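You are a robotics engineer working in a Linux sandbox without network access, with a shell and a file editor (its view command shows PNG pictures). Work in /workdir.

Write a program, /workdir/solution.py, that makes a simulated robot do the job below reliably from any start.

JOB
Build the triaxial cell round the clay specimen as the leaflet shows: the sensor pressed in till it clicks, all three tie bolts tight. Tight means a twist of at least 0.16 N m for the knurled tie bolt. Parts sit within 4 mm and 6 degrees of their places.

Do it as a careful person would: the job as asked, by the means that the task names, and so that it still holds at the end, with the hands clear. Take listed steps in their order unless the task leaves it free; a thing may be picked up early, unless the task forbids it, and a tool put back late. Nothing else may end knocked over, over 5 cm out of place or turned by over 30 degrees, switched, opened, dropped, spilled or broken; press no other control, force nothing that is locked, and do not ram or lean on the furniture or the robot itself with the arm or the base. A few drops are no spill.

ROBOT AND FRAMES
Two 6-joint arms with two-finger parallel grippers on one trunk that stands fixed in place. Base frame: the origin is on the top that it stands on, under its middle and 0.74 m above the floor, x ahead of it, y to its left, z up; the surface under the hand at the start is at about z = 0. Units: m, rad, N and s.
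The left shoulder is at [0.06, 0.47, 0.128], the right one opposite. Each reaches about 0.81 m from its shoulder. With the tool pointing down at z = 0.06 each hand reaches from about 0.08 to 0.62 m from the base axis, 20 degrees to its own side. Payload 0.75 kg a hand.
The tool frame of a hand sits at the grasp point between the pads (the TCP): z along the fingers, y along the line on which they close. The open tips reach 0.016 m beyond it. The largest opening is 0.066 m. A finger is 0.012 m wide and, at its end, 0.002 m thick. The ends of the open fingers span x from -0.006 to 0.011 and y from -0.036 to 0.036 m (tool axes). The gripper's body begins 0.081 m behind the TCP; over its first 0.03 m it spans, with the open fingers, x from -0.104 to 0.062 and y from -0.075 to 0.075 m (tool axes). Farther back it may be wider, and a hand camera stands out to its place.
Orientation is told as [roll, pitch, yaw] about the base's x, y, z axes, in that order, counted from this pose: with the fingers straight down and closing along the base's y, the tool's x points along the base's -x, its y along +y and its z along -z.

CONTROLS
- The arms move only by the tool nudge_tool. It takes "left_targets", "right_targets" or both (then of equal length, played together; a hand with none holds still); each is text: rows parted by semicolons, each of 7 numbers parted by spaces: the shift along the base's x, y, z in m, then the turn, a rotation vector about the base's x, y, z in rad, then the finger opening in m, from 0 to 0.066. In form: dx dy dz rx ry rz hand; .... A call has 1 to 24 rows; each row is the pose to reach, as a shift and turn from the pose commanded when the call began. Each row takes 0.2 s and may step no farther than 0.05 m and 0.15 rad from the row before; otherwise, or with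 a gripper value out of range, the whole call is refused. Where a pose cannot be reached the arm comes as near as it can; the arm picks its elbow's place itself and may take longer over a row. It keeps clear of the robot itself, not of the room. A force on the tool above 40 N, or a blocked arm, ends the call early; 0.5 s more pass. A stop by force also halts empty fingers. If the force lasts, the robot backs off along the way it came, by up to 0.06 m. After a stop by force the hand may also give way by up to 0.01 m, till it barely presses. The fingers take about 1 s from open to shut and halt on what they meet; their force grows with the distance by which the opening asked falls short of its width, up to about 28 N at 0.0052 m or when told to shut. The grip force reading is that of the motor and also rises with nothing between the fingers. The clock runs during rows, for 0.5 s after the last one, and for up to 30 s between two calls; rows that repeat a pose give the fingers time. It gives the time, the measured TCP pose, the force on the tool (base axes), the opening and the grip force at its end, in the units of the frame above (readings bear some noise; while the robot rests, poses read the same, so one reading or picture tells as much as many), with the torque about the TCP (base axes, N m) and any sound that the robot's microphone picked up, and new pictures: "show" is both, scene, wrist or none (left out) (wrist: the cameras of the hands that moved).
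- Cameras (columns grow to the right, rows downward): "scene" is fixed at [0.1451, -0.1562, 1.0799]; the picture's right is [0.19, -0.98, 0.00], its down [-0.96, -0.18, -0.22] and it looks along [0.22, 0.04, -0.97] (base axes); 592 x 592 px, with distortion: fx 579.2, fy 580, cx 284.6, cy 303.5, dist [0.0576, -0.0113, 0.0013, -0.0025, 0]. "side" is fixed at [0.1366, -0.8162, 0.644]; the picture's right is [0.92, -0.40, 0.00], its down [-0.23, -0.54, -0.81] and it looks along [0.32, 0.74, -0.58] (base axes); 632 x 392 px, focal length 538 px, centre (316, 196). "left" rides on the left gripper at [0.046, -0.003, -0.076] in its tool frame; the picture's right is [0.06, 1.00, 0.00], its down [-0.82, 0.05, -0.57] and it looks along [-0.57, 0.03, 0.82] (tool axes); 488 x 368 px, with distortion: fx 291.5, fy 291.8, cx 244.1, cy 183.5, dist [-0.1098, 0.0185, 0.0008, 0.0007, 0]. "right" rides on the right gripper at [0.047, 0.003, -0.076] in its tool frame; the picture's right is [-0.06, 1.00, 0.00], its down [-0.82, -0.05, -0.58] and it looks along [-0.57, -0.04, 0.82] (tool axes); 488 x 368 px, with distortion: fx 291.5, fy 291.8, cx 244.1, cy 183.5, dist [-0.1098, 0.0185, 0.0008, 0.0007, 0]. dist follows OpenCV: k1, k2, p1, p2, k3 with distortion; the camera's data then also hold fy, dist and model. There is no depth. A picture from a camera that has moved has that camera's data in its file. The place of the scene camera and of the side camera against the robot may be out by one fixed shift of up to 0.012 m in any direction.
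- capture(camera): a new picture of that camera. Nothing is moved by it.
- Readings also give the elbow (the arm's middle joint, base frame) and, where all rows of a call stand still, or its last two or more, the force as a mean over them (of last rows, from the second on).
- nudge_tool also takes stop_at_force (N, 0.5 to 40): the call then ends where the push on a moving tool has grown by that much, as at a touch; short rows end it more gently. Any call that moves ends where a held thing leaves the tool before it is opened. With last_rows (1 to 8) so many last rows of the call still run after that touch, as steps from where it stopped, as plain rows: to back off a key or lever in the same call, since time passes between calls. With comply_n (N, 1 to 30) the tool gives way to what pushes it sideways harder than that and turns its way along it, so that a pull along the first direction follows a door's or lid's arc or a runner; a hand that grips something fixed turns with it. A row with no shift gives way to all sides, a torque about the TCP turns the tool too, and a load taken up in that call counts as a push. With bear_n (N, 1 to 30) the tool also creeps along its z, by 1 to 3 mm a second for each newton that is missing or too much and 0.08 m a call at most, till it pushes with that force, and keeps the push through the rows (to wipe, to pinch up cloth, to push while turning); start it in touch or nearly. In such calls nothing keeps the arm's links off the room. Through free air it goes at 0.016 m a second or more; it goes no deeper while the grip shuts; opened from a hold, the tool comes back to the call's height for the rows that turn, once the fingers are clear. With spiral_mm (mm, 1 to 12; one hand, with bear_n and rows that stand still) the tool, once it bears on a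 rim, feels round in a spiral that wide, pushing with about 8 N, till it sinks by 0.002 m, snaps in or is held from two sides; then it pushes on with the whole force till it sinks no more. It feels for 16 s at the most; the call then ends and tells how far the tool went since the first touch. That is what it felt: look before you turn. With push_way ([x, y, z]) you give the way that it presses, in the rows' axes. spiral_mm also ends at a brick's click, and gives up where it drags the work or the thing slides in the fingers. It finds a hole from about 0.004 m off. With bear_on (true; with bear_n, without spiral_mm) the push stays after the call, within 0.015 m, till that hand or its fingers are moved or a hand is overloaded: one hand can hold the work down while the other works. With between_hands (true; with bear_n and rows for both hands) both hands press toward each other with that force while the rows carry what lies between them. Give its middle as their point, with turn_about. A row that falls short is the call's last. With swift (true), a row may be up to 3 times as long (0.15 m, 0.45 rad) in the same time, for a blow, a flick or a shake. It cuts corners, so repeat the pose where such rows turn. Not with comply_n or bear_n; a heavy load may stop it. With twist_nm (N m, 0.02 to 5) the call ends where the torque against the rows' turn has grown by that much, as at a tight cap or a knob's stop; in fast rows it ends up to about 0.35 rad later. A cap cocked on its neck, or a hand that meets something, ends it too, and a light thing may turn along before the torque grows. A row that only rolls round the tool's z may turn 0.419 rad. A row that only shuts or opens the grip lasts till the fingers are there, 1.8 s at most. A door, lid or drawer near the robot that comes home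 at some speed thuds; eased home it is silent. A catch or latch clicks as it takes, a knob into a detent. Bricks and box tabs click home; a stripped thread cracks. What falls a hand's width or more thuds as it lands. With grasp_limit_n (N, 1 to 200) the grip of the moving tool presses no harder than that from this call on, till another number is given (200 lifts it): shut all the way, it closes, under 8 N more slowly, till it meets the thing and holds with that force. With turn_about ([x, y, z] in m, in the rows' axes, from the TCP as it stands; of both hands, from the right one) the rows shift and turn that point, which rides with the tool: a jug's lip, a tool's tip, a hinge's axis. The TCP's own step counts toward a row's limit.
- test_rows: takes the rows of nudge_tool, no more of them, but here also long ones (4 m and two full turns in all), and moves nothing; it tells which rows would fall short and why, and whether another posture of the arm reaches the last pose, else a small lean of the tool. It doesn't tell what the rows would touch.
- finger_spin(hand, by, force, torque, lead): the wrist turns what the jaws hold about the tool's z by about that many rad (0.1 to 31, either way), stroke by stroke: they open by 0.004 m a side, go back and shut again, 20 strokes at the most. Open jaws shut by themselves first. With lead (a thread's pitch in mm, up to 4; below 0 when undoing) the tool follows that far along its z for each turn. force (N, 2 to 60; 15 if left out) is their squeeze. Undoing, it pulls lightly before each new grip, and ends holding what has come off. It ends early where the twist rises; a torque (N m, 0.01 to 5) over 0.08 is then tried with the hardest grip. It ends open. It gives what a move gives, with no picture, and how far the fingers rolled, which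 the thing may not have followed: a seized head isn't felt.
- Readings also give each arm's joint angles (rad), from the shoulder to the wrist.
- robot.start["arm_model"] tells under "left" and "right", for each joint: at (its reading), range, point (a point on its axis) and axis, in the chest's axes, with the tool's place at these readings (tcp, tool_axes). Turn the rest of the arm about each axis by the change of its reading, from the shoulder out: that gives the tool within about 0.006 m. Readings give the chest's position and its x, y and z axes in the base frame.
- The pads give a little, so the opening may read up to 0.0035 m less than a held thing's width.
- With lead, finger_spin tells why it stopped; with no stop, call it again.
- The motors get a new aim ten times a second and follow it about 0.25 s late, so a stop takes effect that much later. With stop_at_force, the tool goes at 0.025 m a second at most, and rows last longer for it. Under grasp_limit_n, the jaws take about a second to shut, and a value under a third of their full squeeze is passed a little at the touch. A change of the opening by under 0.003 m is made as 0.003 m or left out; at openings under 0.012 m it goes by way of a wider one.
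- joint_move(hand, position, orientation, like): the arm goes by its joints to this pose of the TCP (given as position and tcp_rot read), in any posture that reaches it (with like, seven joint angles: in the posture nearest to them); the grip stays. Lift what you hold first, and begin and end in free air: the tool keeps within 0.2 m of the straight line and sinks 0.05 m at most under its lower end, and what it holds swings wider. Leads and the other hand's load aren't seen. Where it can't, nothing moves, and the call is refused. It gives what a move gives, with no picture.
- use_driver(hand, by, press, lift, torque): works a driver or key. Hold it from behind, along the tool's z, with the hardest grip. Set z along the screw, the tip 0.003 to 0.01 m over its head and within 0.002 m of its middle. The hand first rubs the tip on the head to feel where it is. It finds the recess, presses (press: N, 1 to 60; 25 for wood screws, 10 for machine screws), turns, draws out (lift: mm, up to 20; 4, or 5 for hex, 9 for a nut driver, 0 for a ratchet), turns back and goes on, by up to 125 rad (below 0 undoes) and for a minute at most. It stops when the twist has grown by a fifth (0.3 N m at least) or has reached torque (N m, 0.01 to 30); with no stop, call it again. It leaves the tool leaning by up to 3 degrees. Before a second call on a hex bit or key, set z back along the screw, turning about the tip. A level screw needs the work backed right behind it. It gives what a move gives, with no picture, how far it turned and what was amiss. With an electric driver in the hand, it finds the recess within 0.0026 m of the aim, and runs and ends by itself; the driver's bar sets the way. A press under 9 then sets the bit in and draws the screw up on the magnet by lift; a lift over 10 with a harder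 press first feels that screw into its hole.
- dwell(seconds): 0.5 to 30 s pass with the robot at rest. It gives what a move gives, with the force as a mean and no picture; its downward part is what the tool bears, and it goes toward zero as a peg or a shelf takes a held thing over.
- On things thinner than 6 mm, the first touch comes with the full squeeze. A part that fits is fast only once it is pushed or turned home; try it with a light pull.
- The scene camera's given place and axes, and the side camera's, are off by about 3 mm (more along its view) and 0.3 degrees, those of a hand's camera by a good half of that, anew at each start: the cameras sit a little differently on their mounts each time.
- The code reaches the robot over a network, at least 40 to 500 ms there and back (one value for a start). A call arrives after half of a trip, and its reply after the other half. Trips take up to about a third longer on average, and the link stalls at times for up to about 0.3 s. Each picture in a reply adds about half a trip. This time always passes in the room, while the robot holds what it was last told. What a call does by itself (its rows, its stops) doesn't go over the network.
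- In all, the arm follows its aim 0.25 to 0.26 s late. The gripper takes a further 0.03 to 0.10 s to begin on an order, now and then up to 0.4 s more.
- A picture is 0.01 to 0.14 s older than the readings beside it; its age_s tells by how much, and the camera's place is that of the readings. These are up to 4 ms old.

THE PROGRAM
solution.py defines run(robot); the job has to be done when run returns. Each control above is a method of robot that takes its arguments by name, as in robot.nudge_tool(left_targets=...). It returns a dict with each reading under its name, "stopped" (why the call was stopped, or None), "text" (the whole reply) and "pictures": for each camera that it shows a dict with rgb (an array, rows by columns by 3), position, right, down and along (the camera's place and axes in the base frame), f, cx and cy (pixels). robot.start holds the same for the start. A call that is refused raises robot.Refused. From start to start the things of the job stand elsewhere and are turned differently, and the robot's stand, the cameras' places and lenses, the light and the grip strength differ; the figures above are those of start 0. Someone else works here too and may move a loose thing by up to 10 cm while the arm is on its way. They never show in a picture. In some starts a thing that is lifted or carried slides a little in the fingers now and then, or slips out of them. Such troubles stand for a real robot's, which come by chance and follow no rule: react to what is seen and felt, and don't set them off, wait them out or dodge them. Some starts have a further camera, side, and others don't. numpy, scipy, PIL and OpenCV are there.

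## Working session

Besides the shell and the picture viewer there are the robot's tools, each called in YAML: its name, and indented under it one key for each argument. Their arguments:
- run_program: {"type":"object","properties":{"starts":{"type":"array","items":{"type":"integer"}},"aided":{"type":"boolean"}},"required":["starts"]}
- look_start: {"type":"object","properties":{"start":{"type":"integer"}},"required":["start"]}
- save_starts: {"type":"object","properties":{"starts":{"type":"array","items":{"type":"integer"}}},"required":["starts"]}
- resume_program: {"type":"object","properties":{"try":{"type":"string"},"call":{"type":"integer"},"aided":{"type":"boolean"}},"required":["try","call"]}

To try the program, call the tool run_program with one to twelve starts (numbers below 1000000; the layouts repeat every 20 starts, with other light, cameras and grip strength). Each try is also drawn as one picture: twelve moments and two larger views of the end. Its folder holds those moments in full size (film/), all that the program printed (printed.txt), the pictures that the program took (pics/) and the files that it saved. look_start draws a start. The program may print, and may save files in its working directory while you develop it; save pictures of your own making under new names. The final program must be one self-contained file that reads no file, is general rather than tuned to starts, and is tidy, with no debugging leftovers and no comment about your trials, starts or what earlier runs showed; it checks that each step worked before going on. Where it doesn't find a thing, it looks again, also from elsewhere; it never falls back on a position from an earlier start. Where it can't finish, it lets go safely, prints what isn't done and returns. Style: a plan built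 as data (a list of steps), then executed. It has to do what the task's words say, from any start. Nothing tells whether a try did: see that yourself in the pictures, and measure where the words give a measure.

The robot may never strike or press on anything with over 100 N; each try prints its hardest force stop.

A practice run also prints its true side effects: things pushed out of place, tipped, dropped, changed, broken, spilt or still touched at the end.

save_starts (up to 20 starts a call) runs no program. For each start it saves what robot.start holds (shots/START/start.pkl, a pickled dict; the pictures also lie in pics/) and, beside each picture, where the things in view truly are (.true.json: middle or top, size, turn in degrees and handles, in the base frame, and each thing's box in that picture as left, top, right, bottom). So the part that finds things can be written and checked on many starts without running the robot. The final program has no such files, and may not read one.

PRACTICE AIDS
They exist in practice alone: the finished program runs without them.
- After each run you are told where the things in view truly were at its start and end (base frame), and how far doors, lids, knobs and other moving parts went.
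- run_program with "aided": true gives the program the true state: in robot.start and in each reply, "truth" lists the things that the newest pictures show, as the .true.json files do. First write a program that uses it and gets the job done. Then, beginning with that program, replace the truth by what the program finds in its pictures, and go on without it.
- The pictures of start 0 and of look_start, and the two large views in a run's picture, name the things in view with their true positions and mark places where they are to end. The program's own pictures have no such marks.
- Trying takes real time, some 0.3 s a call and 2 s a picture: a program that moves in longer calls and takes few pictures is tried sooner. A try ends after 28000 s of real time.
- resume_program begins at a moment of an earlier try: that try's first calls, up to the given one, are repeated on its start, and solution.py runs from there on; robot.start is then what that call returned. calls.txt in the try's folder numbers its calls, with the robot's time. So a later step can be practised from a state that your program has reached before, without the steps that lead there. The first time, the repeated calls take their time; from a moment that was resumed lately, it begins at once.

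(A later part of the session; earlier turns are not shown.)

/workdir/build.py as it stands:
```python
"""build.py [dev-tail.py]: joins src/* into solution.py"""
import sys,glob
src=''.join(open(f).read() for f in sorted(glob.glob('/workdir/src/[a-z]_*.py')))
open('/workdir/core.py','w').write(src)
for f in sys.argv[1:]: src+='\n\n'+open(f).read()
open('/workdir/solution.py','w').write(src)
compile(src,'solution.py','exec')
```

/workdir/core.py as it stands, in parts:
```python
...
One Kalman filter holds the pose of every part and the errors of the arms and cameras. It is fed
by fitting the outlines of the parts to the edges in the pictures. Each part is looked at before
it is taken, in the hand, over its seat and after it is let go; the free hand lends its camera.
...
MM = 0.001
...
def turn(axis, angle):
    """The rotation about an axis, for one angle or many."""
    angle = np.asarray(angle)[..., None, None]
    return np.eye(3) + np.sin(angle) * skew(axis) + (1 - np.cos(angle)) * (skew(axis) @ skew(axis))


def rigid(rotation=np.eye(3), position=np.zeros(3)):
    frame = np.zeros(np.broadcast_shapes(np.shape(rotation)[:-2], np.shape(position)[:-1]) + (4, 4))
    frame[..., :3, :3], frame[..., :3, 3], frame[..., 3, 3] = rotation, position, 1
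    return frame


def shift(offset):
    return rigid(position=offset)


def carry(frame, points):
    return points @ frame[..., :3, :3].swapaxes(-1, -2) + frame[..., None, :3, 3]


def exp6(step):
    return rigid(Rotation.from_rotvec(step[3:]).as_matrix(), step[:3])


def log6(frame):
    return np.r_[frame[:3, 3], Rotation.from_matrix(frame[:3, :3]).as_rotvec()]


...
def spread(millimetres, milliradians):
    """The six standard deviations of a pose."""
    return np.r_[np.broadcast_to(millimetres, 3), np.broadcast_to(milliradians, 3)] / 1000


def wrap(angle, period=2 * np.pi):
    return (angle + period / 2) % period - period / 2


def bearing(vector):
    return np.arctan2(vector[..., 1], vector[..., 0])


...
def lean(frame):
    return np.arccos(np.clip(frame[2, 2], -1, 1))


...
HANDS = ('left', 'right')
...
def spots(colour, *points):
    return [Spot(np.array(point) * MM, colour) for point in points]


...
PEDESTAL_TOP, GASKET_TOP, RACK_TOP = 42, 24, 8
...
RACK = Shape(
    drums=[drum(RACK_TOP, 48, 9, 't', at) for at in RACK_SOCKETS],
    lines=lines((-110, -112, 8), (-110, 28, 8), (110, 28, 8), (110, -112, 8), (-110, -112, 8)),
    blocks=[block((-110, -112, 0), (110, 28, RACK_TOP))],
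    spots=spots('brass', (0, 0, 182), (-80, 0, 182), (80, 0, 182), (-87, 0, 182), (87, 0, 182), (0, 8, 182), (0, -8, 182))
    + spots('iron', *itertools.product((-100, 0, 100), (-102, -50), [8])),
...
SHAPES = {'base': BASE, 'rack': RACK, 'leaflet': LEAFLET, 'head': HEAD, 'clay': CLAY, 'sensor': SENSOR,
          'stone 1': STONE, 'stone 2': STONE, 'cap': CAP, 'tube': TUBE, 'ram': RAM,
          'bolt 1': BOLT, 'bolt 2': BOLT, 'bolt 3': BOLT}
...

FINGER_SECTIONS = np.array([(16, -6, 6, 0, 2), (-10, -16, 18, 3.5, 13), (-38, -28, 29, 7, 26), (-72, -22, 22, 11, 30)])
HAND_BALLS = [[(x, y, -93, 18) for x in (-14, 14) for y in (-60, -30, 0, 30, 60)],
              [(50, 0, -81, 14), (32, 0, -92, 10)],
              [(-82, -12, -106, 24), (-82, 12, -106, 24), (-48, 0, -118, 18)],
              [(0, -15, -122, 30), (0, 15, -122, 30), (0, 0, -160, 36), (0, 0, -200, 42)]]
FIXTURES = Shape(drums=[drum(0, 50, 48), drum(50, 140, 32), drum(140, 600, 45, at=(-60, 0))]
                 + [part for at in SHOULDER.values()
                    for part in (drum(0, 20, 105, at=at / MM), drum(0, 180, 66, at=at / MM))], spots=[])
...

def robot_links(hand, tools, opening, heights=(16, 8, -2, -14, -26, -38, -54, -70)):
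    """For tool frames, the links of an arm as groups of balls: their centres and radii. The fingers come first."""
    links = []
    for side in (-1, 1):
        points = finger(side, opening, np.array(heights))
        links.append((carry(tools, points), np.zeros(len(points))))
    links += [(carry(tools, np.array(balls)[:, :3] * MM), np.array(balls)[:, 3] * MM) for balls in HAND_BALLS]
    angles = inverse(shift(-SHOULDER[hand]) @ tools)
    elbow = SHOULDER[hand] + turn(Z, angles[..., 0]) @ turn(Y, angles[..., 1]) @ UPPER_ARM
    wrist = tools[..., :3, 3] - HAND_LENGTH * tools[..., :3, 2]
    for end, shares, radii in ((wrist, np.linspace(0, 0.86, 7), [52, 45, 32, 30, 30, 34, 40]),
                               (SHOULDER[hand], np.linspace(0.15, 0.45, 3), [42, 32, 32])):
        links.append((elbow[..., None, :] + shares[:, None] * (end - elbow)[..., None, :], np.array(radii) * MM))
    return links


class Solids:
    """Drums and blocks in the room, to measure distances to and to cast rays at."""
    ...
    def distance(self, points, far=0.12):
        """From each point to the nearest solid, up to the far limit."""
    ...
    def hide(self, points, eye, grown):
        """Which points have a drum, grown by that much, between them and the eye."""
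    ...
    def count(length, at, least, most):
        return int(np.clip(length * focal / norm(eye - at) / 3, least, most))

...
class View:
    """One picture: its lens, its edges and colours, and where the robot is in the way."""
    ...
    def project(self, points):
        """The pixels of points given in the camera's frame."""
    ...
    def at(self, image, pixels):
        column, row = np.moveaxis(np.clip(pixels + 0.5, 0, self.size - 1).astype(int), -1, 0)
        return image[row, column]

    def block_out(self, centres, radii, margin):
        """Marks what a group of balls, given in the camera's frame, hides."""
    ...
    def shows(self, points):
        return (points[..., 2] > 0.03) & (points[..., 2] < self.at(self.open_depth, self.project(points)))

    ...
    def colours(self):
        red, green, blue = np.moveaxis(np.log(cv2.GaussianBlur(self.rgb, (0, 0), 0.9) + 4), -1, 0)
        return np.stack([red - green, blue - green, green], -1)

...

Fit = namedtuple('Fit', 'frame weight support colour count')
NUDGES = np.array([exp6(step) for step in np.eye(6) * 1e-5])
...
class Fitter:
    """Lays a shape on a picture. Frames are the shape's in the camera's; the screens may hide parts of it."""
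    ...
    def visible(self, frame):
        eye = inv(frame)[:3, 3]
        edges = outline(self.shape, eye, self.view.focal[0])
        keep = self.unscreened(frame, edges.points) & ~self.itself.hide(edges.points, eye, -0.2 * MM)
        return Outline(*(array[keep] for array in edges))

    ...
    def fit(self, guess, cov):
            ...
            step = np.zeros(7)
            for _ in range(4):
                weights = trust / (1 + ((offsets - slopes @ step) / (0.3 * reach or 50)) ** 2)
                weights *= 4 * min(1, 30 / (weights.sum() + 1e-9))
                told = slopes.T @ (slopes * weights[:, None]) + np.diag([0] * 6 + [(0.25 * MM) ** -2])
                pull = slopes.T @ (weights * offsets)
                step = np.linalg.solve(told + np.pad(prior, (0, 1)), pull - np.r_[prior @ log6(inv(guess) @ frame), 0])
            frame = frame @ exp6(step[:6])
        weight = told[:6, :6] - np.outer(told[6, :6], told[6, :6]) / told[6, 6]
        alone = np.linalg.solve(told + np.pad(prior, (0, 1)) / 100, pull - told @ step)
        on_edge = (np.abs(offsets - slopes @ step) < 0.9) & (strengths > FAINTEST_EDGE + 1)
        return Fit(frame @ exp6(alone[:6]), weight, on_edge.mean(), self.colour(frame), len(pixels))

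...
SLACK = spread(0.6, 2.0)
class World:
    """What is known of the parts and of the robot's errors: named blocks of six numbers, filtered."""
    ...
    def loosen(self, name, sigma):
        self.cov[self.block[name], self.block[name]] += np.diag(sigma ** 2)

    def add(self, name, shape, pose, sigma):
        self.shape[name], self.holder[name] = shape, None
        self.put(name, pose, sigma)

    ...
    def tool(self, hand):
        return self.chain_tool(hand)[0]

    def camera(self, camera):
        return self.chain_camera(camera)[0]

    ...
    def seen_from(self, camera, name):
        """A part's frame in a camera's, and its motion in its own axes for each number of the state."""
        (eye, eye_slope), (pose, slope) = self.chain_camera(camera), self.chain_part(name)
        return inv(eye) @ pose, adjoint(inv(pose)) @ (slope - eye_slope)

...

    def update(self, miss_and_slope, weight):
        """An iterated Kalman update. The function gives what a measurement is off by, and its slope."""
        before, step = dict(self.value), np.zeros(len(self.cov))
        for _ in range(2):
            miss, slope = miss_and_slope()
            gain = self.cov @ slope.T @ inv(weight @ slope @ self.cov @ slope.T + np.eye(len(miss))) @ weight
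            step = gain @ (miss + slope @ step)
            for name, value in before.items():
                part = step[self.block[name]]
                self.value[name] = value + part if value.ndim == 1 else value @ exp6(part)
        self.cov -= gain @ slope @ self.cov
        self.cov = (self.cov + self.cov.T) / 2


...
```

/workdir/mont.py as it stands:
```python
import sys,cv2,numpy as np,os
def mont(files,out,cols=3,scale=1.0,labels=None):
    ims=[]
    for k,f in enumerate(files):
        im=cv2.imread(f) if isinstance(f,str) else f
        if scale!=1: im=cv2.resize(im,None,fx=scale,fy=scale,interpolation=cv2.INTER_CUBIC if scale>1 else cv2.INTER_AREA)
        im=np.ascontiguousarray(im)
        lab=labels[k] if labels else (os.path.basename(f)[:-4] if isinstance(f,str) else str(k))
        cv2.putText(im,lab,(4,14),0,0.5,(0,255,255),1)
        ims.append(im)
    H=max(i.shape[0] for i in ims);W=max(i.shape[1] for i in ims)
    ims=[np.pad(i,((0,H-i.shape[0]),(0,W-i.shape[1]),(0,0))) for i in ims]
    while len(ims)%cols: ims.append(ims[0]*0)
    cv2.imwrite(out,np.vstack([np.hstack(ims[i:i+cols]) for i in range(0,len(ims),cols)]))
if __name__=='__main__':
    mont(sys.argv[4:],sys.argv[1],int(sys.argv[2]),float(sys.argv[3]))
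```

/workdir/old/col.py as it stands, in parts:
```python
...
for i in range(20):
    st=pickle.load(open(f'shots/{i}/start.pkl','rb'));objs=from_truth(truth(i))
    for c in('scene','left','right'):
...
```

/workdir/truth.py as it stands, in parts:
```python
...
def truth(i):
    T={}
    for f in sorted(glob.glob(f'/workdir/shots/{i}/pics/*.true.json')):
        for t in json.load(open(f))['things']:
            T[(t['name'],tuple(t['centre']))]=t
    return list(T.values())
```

View /workdir/v/a.png

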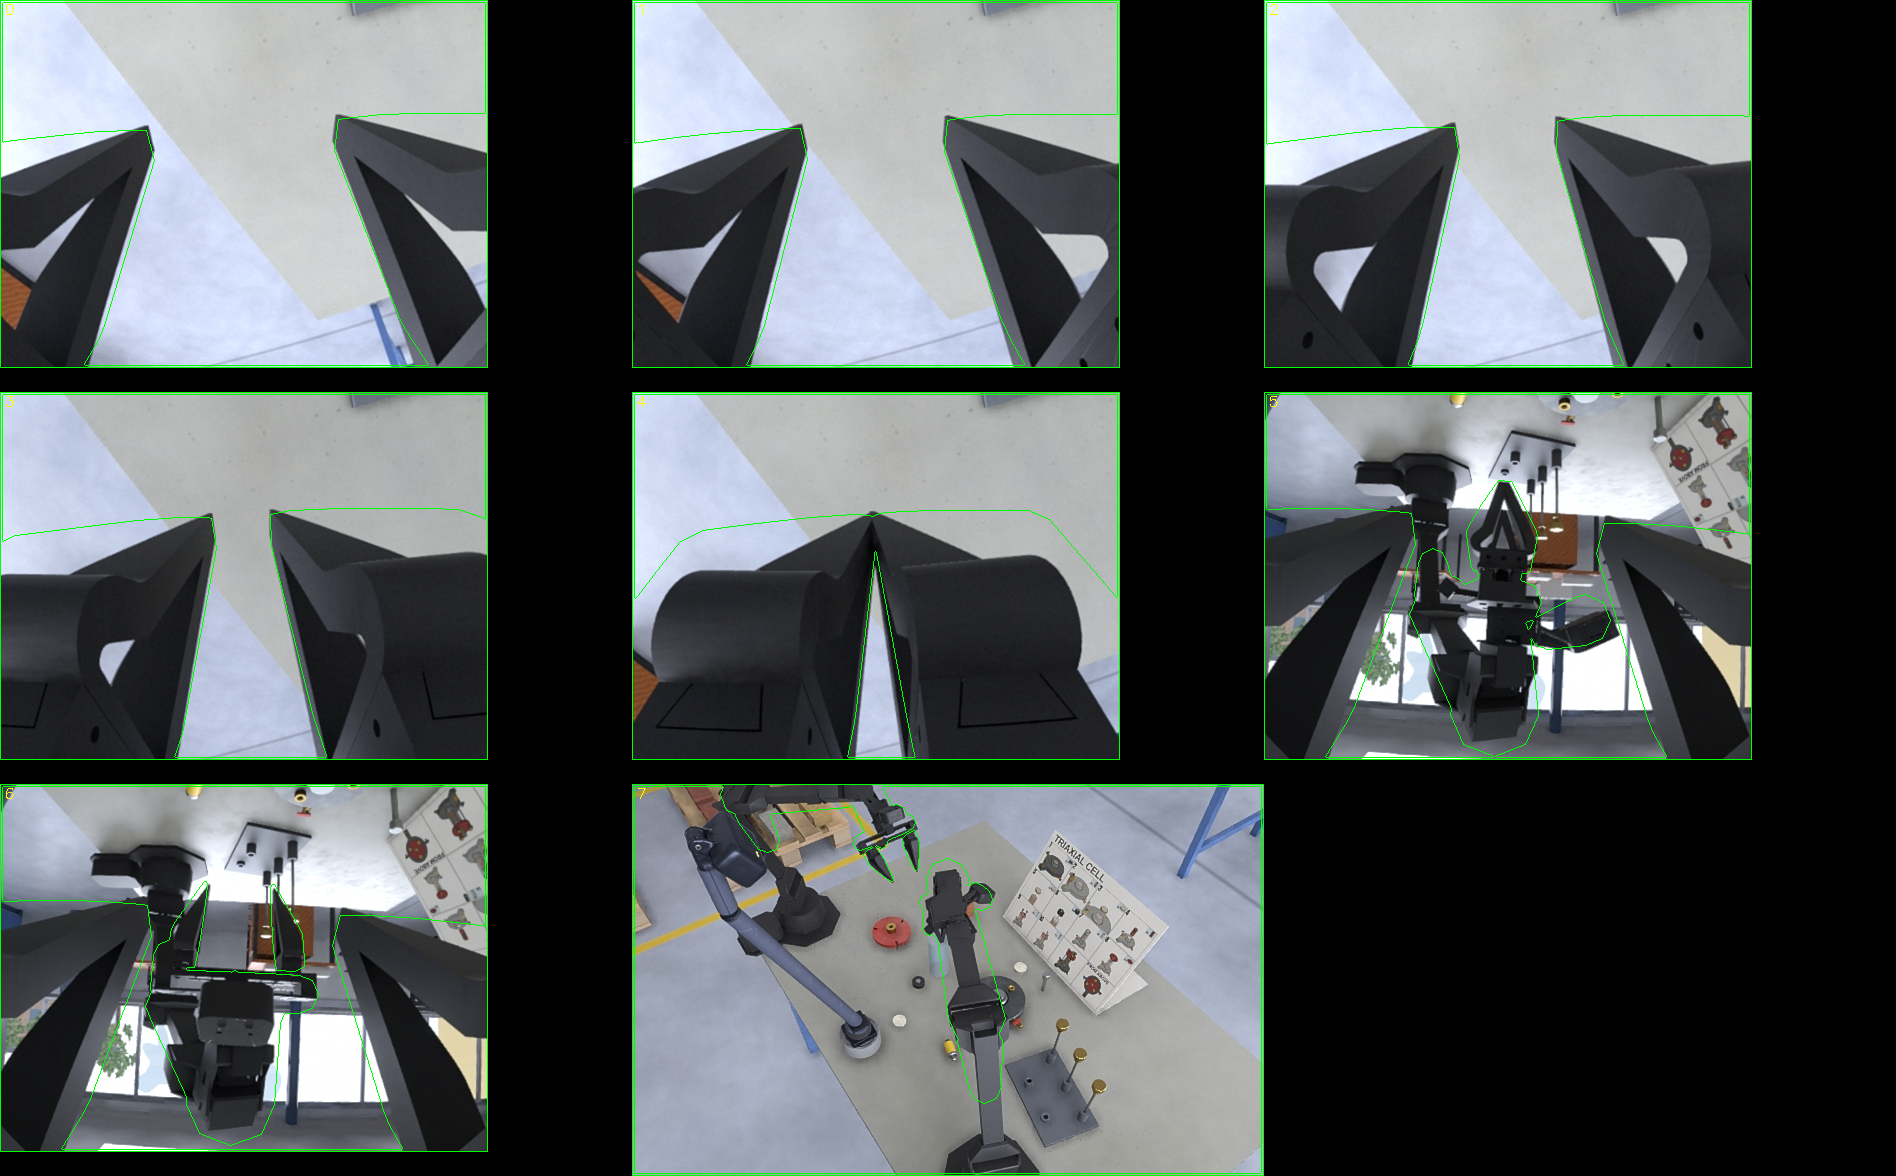

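```bash
cd /workdir; python3 - <<'E'
def sub(f,a,b):
    s=open(f).read();assert s.count(a)==1,(f,a,s.count(a));open(f,'w').write(s.replace(a,b))
sub('src/b_shapes.py',"FINGER_SECTIONS = np.array([(16, -6, 6, 0, 2), (-10, -16, 18, 3.5, 13), (-38, -28, 29, 7, 26), (-72, -22, 22, 11, 30)])",
"FINGER_SECTIONS = np.array([(16, -6, 6.5, 0, 2), (-10, -14, 11, 3.5, 13), (-32, -22, 16, 6, 23),\n                            (-48, -28, 27, 8, 27), (-72, -22, 22, 11, 30)])")
sub('src/b_shapes.py',"heights=(16, 8, -2, -14, -26, -38, -54, -70)","heights=(16, 8, -2, -12, -23, -35, -48, -66)")
sub('src/b_shapes.py',"(-82, -12, -106, 24), (-82, 12, -106, 24)","(-83, -12, -106, 25), (-83, 12, -106, 25)")
sub('src/c_view.py',"'frame weight support colour count'","'frame weight pull support colour count'")
sub('src/c_view.py',"""        weight = told[:6, :6] - np.outer(told[6, :6], told[6, :6]) / told[6, 6]
        alone = np.linalg.solve(told + np.pad(prior, (0, 1)) / 100, pull - told @ step)
""","""        weight = told[:6, :6] - np.outer(told[6, :6], told[6, :6]) / told[6, 6]
""")
sub('src/c_view.py',"Fit(frame @ exp6(alone[:6]), weight, on_edge.mean()","Fit(frame, weight, (pull - told @ step)[:6], on_edge.mean()")
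sub('src/d_world.py','''    def update(self, miss_and_slope, weight):
        """An iterated Kalman update. The function gives what a measurement is off by, and its slope."""''','''    def update(self, miss_and_slope, weight, pull=0):
        """An iterated Kalman update. The function gives what the state misses a measurement by, and its slope."""''')
sub('src/d_world.py',"np.eye(len(miss))) @ weight\n            step = gain @ (miss + slope @ step)","np.eye(len(miss)))\n            step = gain @ (weight @ (miss + slope @ step) + pull)")
sub('src/d_world.py',"self.cov -= gain @ slope @ self.cov","self.cov -= gain @ weight @ slope @ self.cov")
E
cat > sub.py <<'E'
def sub(f,a,b,n=1):
    f='/workdir/src/'+f if not f.startswith('/') else f
    s=open(f).read();assert s.count(a)==n,(f,a,s.count(a));open(f,'w').write(s.replace(a,b))
def cut(f,a,b,new):
    """replace from a up to (not including) b"""
    f='/workdir/src/'+f if not f.startswith('/') else f
    s=open(f).read();assert s.count(a)==1,(f,a,s.count(a));i=s.index(a);j=s.index(b,i) if b else len(s);open(f,'w').write(s[:i]+new+s[j:])
E
cat > src/e_eyes.py <<'E'


# ---------------------------------------------------------------- following and finding the parts

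TABLE_LOW, TABLE_HIGH = np.array([-0.06, -0.62]), np.array([0.78, 0.58])
FIXED = ('base', 'rack', 'leaflet')
LEEWAY = spread(1.0, 8)
Sighting = namedtuple('Sighting', 'merit pose fit')


def table_grid(step, low=TABLE_LOW, high=TABLE_HIGH):
    x, y = np.meshgrid(*(np.arange(first, last, step) for first, last in zip(low, high)))
    return np.c_[x.ravel(), y.ravel(), np.zeros(x.size)]


def lying_frame(shape):
    """A turned part at rest on its side, with its axis along x."""
    ends = np.array([(height, part.radius) for part in shape.drums for height in (part.low, part.high)])
    middle = (ends[:, 0].min() + ends[:, 0].max()) / 2
    slopes = np.linspace(-0.12, 0.12, 49)[:, None]
    heights = (ends[:, 1] * np.cos(slopes) - (ends[:, 0] - middle) * np.sin(slopes)).max(1)
    return rigid(turn(Y, np.pi / 2 - slopes[heights.argmin(), 0]), heights.min() * Z) @ shift(-middle * Z)


def resting_frames(shape, lying):
    """The ways in which a shape may rest, each with its first spot over the origin."""
    rest = lying_frame(shape) if lying else np.eye(4)
    rest = shift(-carry(rest, shape.spots[0].point)[0] * (X + Y)) @ rest
    sector = 2 * np.pi / (1 if lying else shape.symmetry or 360)
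    return rigid(turn(Z, np.arange(0, sector - 1e-3, np.radians(10 if lying else 4)))) @ rest


def resting_spread(pose, millimetres, milliradians, tipping=1.0):
    """The doubt in a resting part's pose, in its own axes: along the table and about the vertical, little else."""
    upward = np.abs(pose[2, :3])
    return spread(millimetres * (1 - upward ** 2) + 0.15, milliradians * upward ** 2 + tipping)


class Eyes:
    """Takes pictures and puts what they show into the filter."""

    def __init__(self, world, arms):
        self.world, self.arms = world, arms
        self.table_colour = {}

    def view(self, camera):
        world, view = self.world, View(camera, self.arms.picture(camera))
        inward = inv(world.camera(camera))
        for hand in HANDS:
            links = robot_links(hand, world.tool(hand), world.opening[hand], np.arange(16, -72, -4))
            for centres, radii in links[:2] if hand == camera else links:
                view.block_out(carry(inward, centres), radii, 6 if hand == camera else 3)
        grid = table_grid(0.012, (0.05, -0.55), (0.55, 0.45))
        rays = carry(inward, grid)
        rays = rays[view.shows(rays) & (norm(rays, axis=1) < 2.2 * world.camera(camera)[2, 3])]
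        rays = rays[~self.screens(view).hide(rays, np.zeros(3), 8 * MM)]
        if len(rays) > 40:
            self.table_colour[camera] = np.median(view.at(view.colours, view.project(rays)), axis=0)
        view.table = self.table_colour.setdefault(camera, np.median(view.colours, axis=(0, 1)))
        return view

    def screens(self, view, but=None):
        inward = inv(self.world.camera(view.camera))
        return Solids([(FIXTURES, inward)] + [(shape, inward @ self.world.pose(name))
                                              for name, shape in self.world.shape.items() if name != but and not shape.clear])

    def take_in(self, view, name, fit):
        def miss_and_slope():
            frame, slope = self.world.seen_from(view.camera, name)
            return log6(inv(frame) @ fit.frame), slope
        self.world.update(miss_and_slope, fit.weight, fit.pull)

    def track(self, view, name, leeway=LEEWAY):
        """Refines a part from a picture. Says True if it is there, False if it is not, None if it cannot be seen."""
        world = self.world
        guess, slope = world.seen_from(view.camera, name)
        cov = slope @ world.cov @ slope.T
        fit = Fitter(view, world.shape[name], self.screens(view, name)).fit(guess, cov + np.diag(leeway ** 2))
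        if fit is None:
            return None
        if fit.support < 0.5 or fit.colour < 0.15:
            return False
        pull = fit.weight @ log6(inv(guess) @ fit.frame) + fit.pull
        weight = fit.weight + np.diag(leeway ** -2) / 100
        if pull @ np.linalg.solve(weight + weight @ cov @ weight, pull) > 30:
            if fit.support < 0.62 or fit.count < 30:
                return False
            if name in FIXED and view.camera in HANDS:
                world.loosen((view.camera, 'slack'), 2 * SLACK)
            else:
                world.loosen(name, np.abs(log6(inv(guess) @ fit.frame)))
        self.take_in(view, name, fit)
        return True

    def look(self, camera):
        """A picture, and for each known part whether it was seen in its place."""
        view = self.view(camera)
        view.seen = {name: self.track(view, name) for name in SHAPES if name in self.world.shape and name != 'leaflet'}
        return view

    def free_cells(self, name, cells):
        """Those places on the table or the rack's plate where a loose part could rest."""
        world = self.world
        if 'leaflet' in world.shape and name != 'leaflet':
            x, y, _ = carry(inv(world.pose('leaflet')), cells).T
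            cells = cells[(y < -0.005) | (np.abs(x) > 0.215 + 0.2 * y)]
        if 'rack' in world.shape:
            on_rack = Solids([(RACK, world.pose('rack'))]).distance(cells + 4 * MM * Z) < 0
            cells = cells + RACK_TOP * MM * np.outer(on_rack, Z)
        others = Solids([(FIXTURES, np.eye(4))] + [(shape, world.pose(other)) for other, shape in world.shape.items()
                                                   if other != name and not world.holder[other]])
        return cells[others.distance(cells + 12 * MM * Z, 0.02) > 6 * MM]

    def likely_poses(self, view, name, lying, near=None, most=6):
        """The resting poses at which the spots of a part best have their colours."""
        shape, inward = SHAPES[name], inv(self.world.camera(view.camera))
        rests, step = resting_frames(shape, lying), 3 * MM * (3 if name == 'leaflet' else 1)
        offsets = carry(rests, np.array([spot.point for spot in shape.spots]))
        cells = self.free_cells(name, table_grid(step) if near is None else table_grid(step, near[:2] - 0.14, near[:2] + 0.14))
        points = carry(inward, cells + offsets[0, 0])
        first = view.likeness(shape.spots[0].colour, view.project(points)) * view.shows(points)
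        cell, rest = np.flatnonzero(first > 0.25), np.arange(len(rests))
        cell, rest = np.repeat(cell, len(rest)), np.tile(rest, len(cell))
        lost = 1 - first[cell]
        for k, spot in enumerate(shape.spots[1:], 1):
            points = carry(inward, cells[cell] + offsets[rest, k])
            lost = lost + np.where(view.shows(points), 1 - view.likeness(spot.colour, view.project(points)), 0.5)
            keep = lost < 0.55 * k + 1
            cell, rest, lost = cell[keep], rest[keep], lost[keep]
        poses = []
        while len(cell) and len(poses) < most:
            best = lost.argmin()
            poses.append((1 - lost[best] / len(shape.spots), shift(cells[cell[best]]) @ rests[rest[best]]))
            keep = norm(cells[cell] - cells[cell[best]], axis=1) > 4 * step
            cell, rest, lost = cell[keep], rest[keep], lost[keep]
        return poses

    def sightings(self, view, name, lying, near=None):
        """Where a picture may show a part, the likeliest first."""
        fitter, eye = Fitter(view, SHAPES[name], self.screens(view, name)), self.world.camera(view.camera)
        found = []
        for likeness, pose in self.likely_poses(view, name, lying, near):
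            doubt = resting_spread(pose, 9 if name == 'leaflet' else 3, 50) + spread(0.004 / MM * eye[2, 3], 3)
            fit = fitter.fit(inv(eye) @ pose, np.diag(doubt ** 2))
            if fit:
                found.append(Sighting(likeness * fit.support * min(1, fit.count / 25), pose, fit))
        return sorted(found, key=lambda sighting: -sighting.merit)

    def find(self, view, name, ways, near=None, least=0.4):
        """Looks for a part, upright or lying as the ways allow, and enters it anew if it is there."""
        found = [sighting for lying in ways for sighting in self.sightings(view, name, lying, near)[:1]]
        best = max(found, key=lambda sighting: sighting.merit, default=None)
        if best is None or best.merit < least:
            return False
        self.world.add(name, SHAPES[name], best.pose, resting_spread(best.pose, 25, 150 if SHAPES[name].symmetry or lean(best.pose) > 1 else 0))
        self.take_in(view, name, best.fit)
        return True
E
cat > dv.py <<'E'
"""offline helpers"""
import os;os.environ['OPENBLAS_NUM_THREADS']='1'
from core import *
import core,pickle,time,json,glob
from mont import mont
from truth import truth
np.set_printoptions(precision=1,suppress=True,linewidth=200)
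NM={'triaxial cell base':'base','porous stone':'stone','clay specimen':'clay','loading cap':'cap','clear tube':'tube','head plate':'head','loading ram':'ram','pressure sensor':'sensor','knurled tie bolt':'bolt','bolt rack':'rack','leaflet':'leaflet'}
def true_poses(Tr):
    out={};cnt={}
    for t in Tr:
        if t['name'] not in NM: continue
        k=NM[t['name']];R=turn(Z,np.radians(t['yaw']));p=np.array(t['centre'],float)
        if k=='sensor': R=R@turn(X,np.pi/2)
        else: p[2]=t['foot_top_z'][0]
        if k=='base': p=p+R@[0,.0265,0]
        if k=='rack': p=p+R@[0,.042,0]
        if k=='leaflet': p=p+R@[0,-.0965,0]
        if k in('stone','bolt'): cnt[k]=cnt.get(k,0)+1;k+=' %d'%cnt[k]
        out[k]=rigid(R,p)
    return out
def err(name,pose,TP):
    c=[(norm((pose-M)[:2,3]),M) for k,M in TP.items() if k.split()[0]==name.split()[0]]
    if not c: return np.full(4,np.nan)
    M=min(c,key=lambda c:c[0])[1];s=SHAPES[name].symmetry
    yaw=wrap(bearing(pose[:3,2])-bearing(M[:3,2])) if name=='sensor' else wrap(bearing(pose[:3,0])-bearing(M[:3,0]),2*np.pi/s) if s else 0
    return np.r_[(pose-M)[:3,3]*1000,np.degrees(yaw)]
def draw(view,world,sc=1,eyes=None):
    im=cv2.resize(view.rgb[...,::-1].astype(np.uint8),None,fx=sc,fy=sc,interpolation=cv2.INTER_CUBIC);e=eyes or Eyes(world,None)
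    for n in world.shape:
        fr=world.seen_from(view.camera,n)[0];o=Fitter(view,world.shape[n],e.screens(view,n)).visible(fr)
        col={True:(0,255,0),False:(0,0,255),None:(255,0,255)}[getattr(view,'seen',{}).get(n,True)]
        for u in view.project(carry(fr,o.points)): cv2.circle(im,tuple(np.round(((u+.5)*sc-.5)*16).astype(int)),10,col,-1,cv2.LINE_AA,4)
    return im
class Still:
    def __init__(s,pics): s.pics=pics
    def picture(s,c): return s.pics[c]
E
cat > t.py <<'E'
from dv import *
import sys
ims=[]
for i in range(20):
    st=pickle.load(open(f'shots/{i}/start.pkl','rb'));w=World(st);e=Eyes(w,Still(st['pictures']));v=e.view('scene');TP=true_poses(truth(i));o=[];t=time.time()
    for n in ['leaflet']+[n for n in SHAPES if n!='leaflet' and 'bolt' not in n]:
        S=e.sightings(v,n,n=='sensor')
        if not S: o.append(n[:4]+' -');continue
        d=norm(err(n,S[0].pose,TP)[:2]);o.append('%s %d%s'%(n[:4],S[0].merit*100,'' if d<25 else '!' if d==d else '?'))
        if d<25 or n=='leaflet': e.find(v,n,[n=='sensor'],least=.1)
    print(i,'%.1fs'%(time.time()-t),' | '.join(o));ims.append(draw(v,w))
mont(ims[:6],'v/a.png',3,1)
E
python3 build.py; python3 t.py
```

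```text
Traceback (most recent call last):
  File "/workdir/t.py", line 5, in <module>
    st=pickle.load(open(f'shots/{i}/start.pkl','rb'));w=World(st);e=Eyes(w,Still(st['pictures']));v=e.view('scene');TP=true_poses(truth(i));o=[];t=time.time()
                                                                                                    ~~~~~~^^^^^^^^^
  File "/workdir/core.py", line 749, in view
    rays = rays[~self.screens(view).hide(rays, np.zeros(3), 8 * MM)]
                 ~~~~~~~~~~~~~~~~~~~~~~~^^^^^^^^^^^^^^^^^^^^^^^^^^^
  File "/workdir/core.py", line 343, in hide
    ray = carry(inward, eye) - start + 1e-9
          ~~~~~~~~~~~~~~~~~~~^~~~~~~
ValueError: operands could not be broadcast together with shapes (7,7,3) (7,2171,3) 
```

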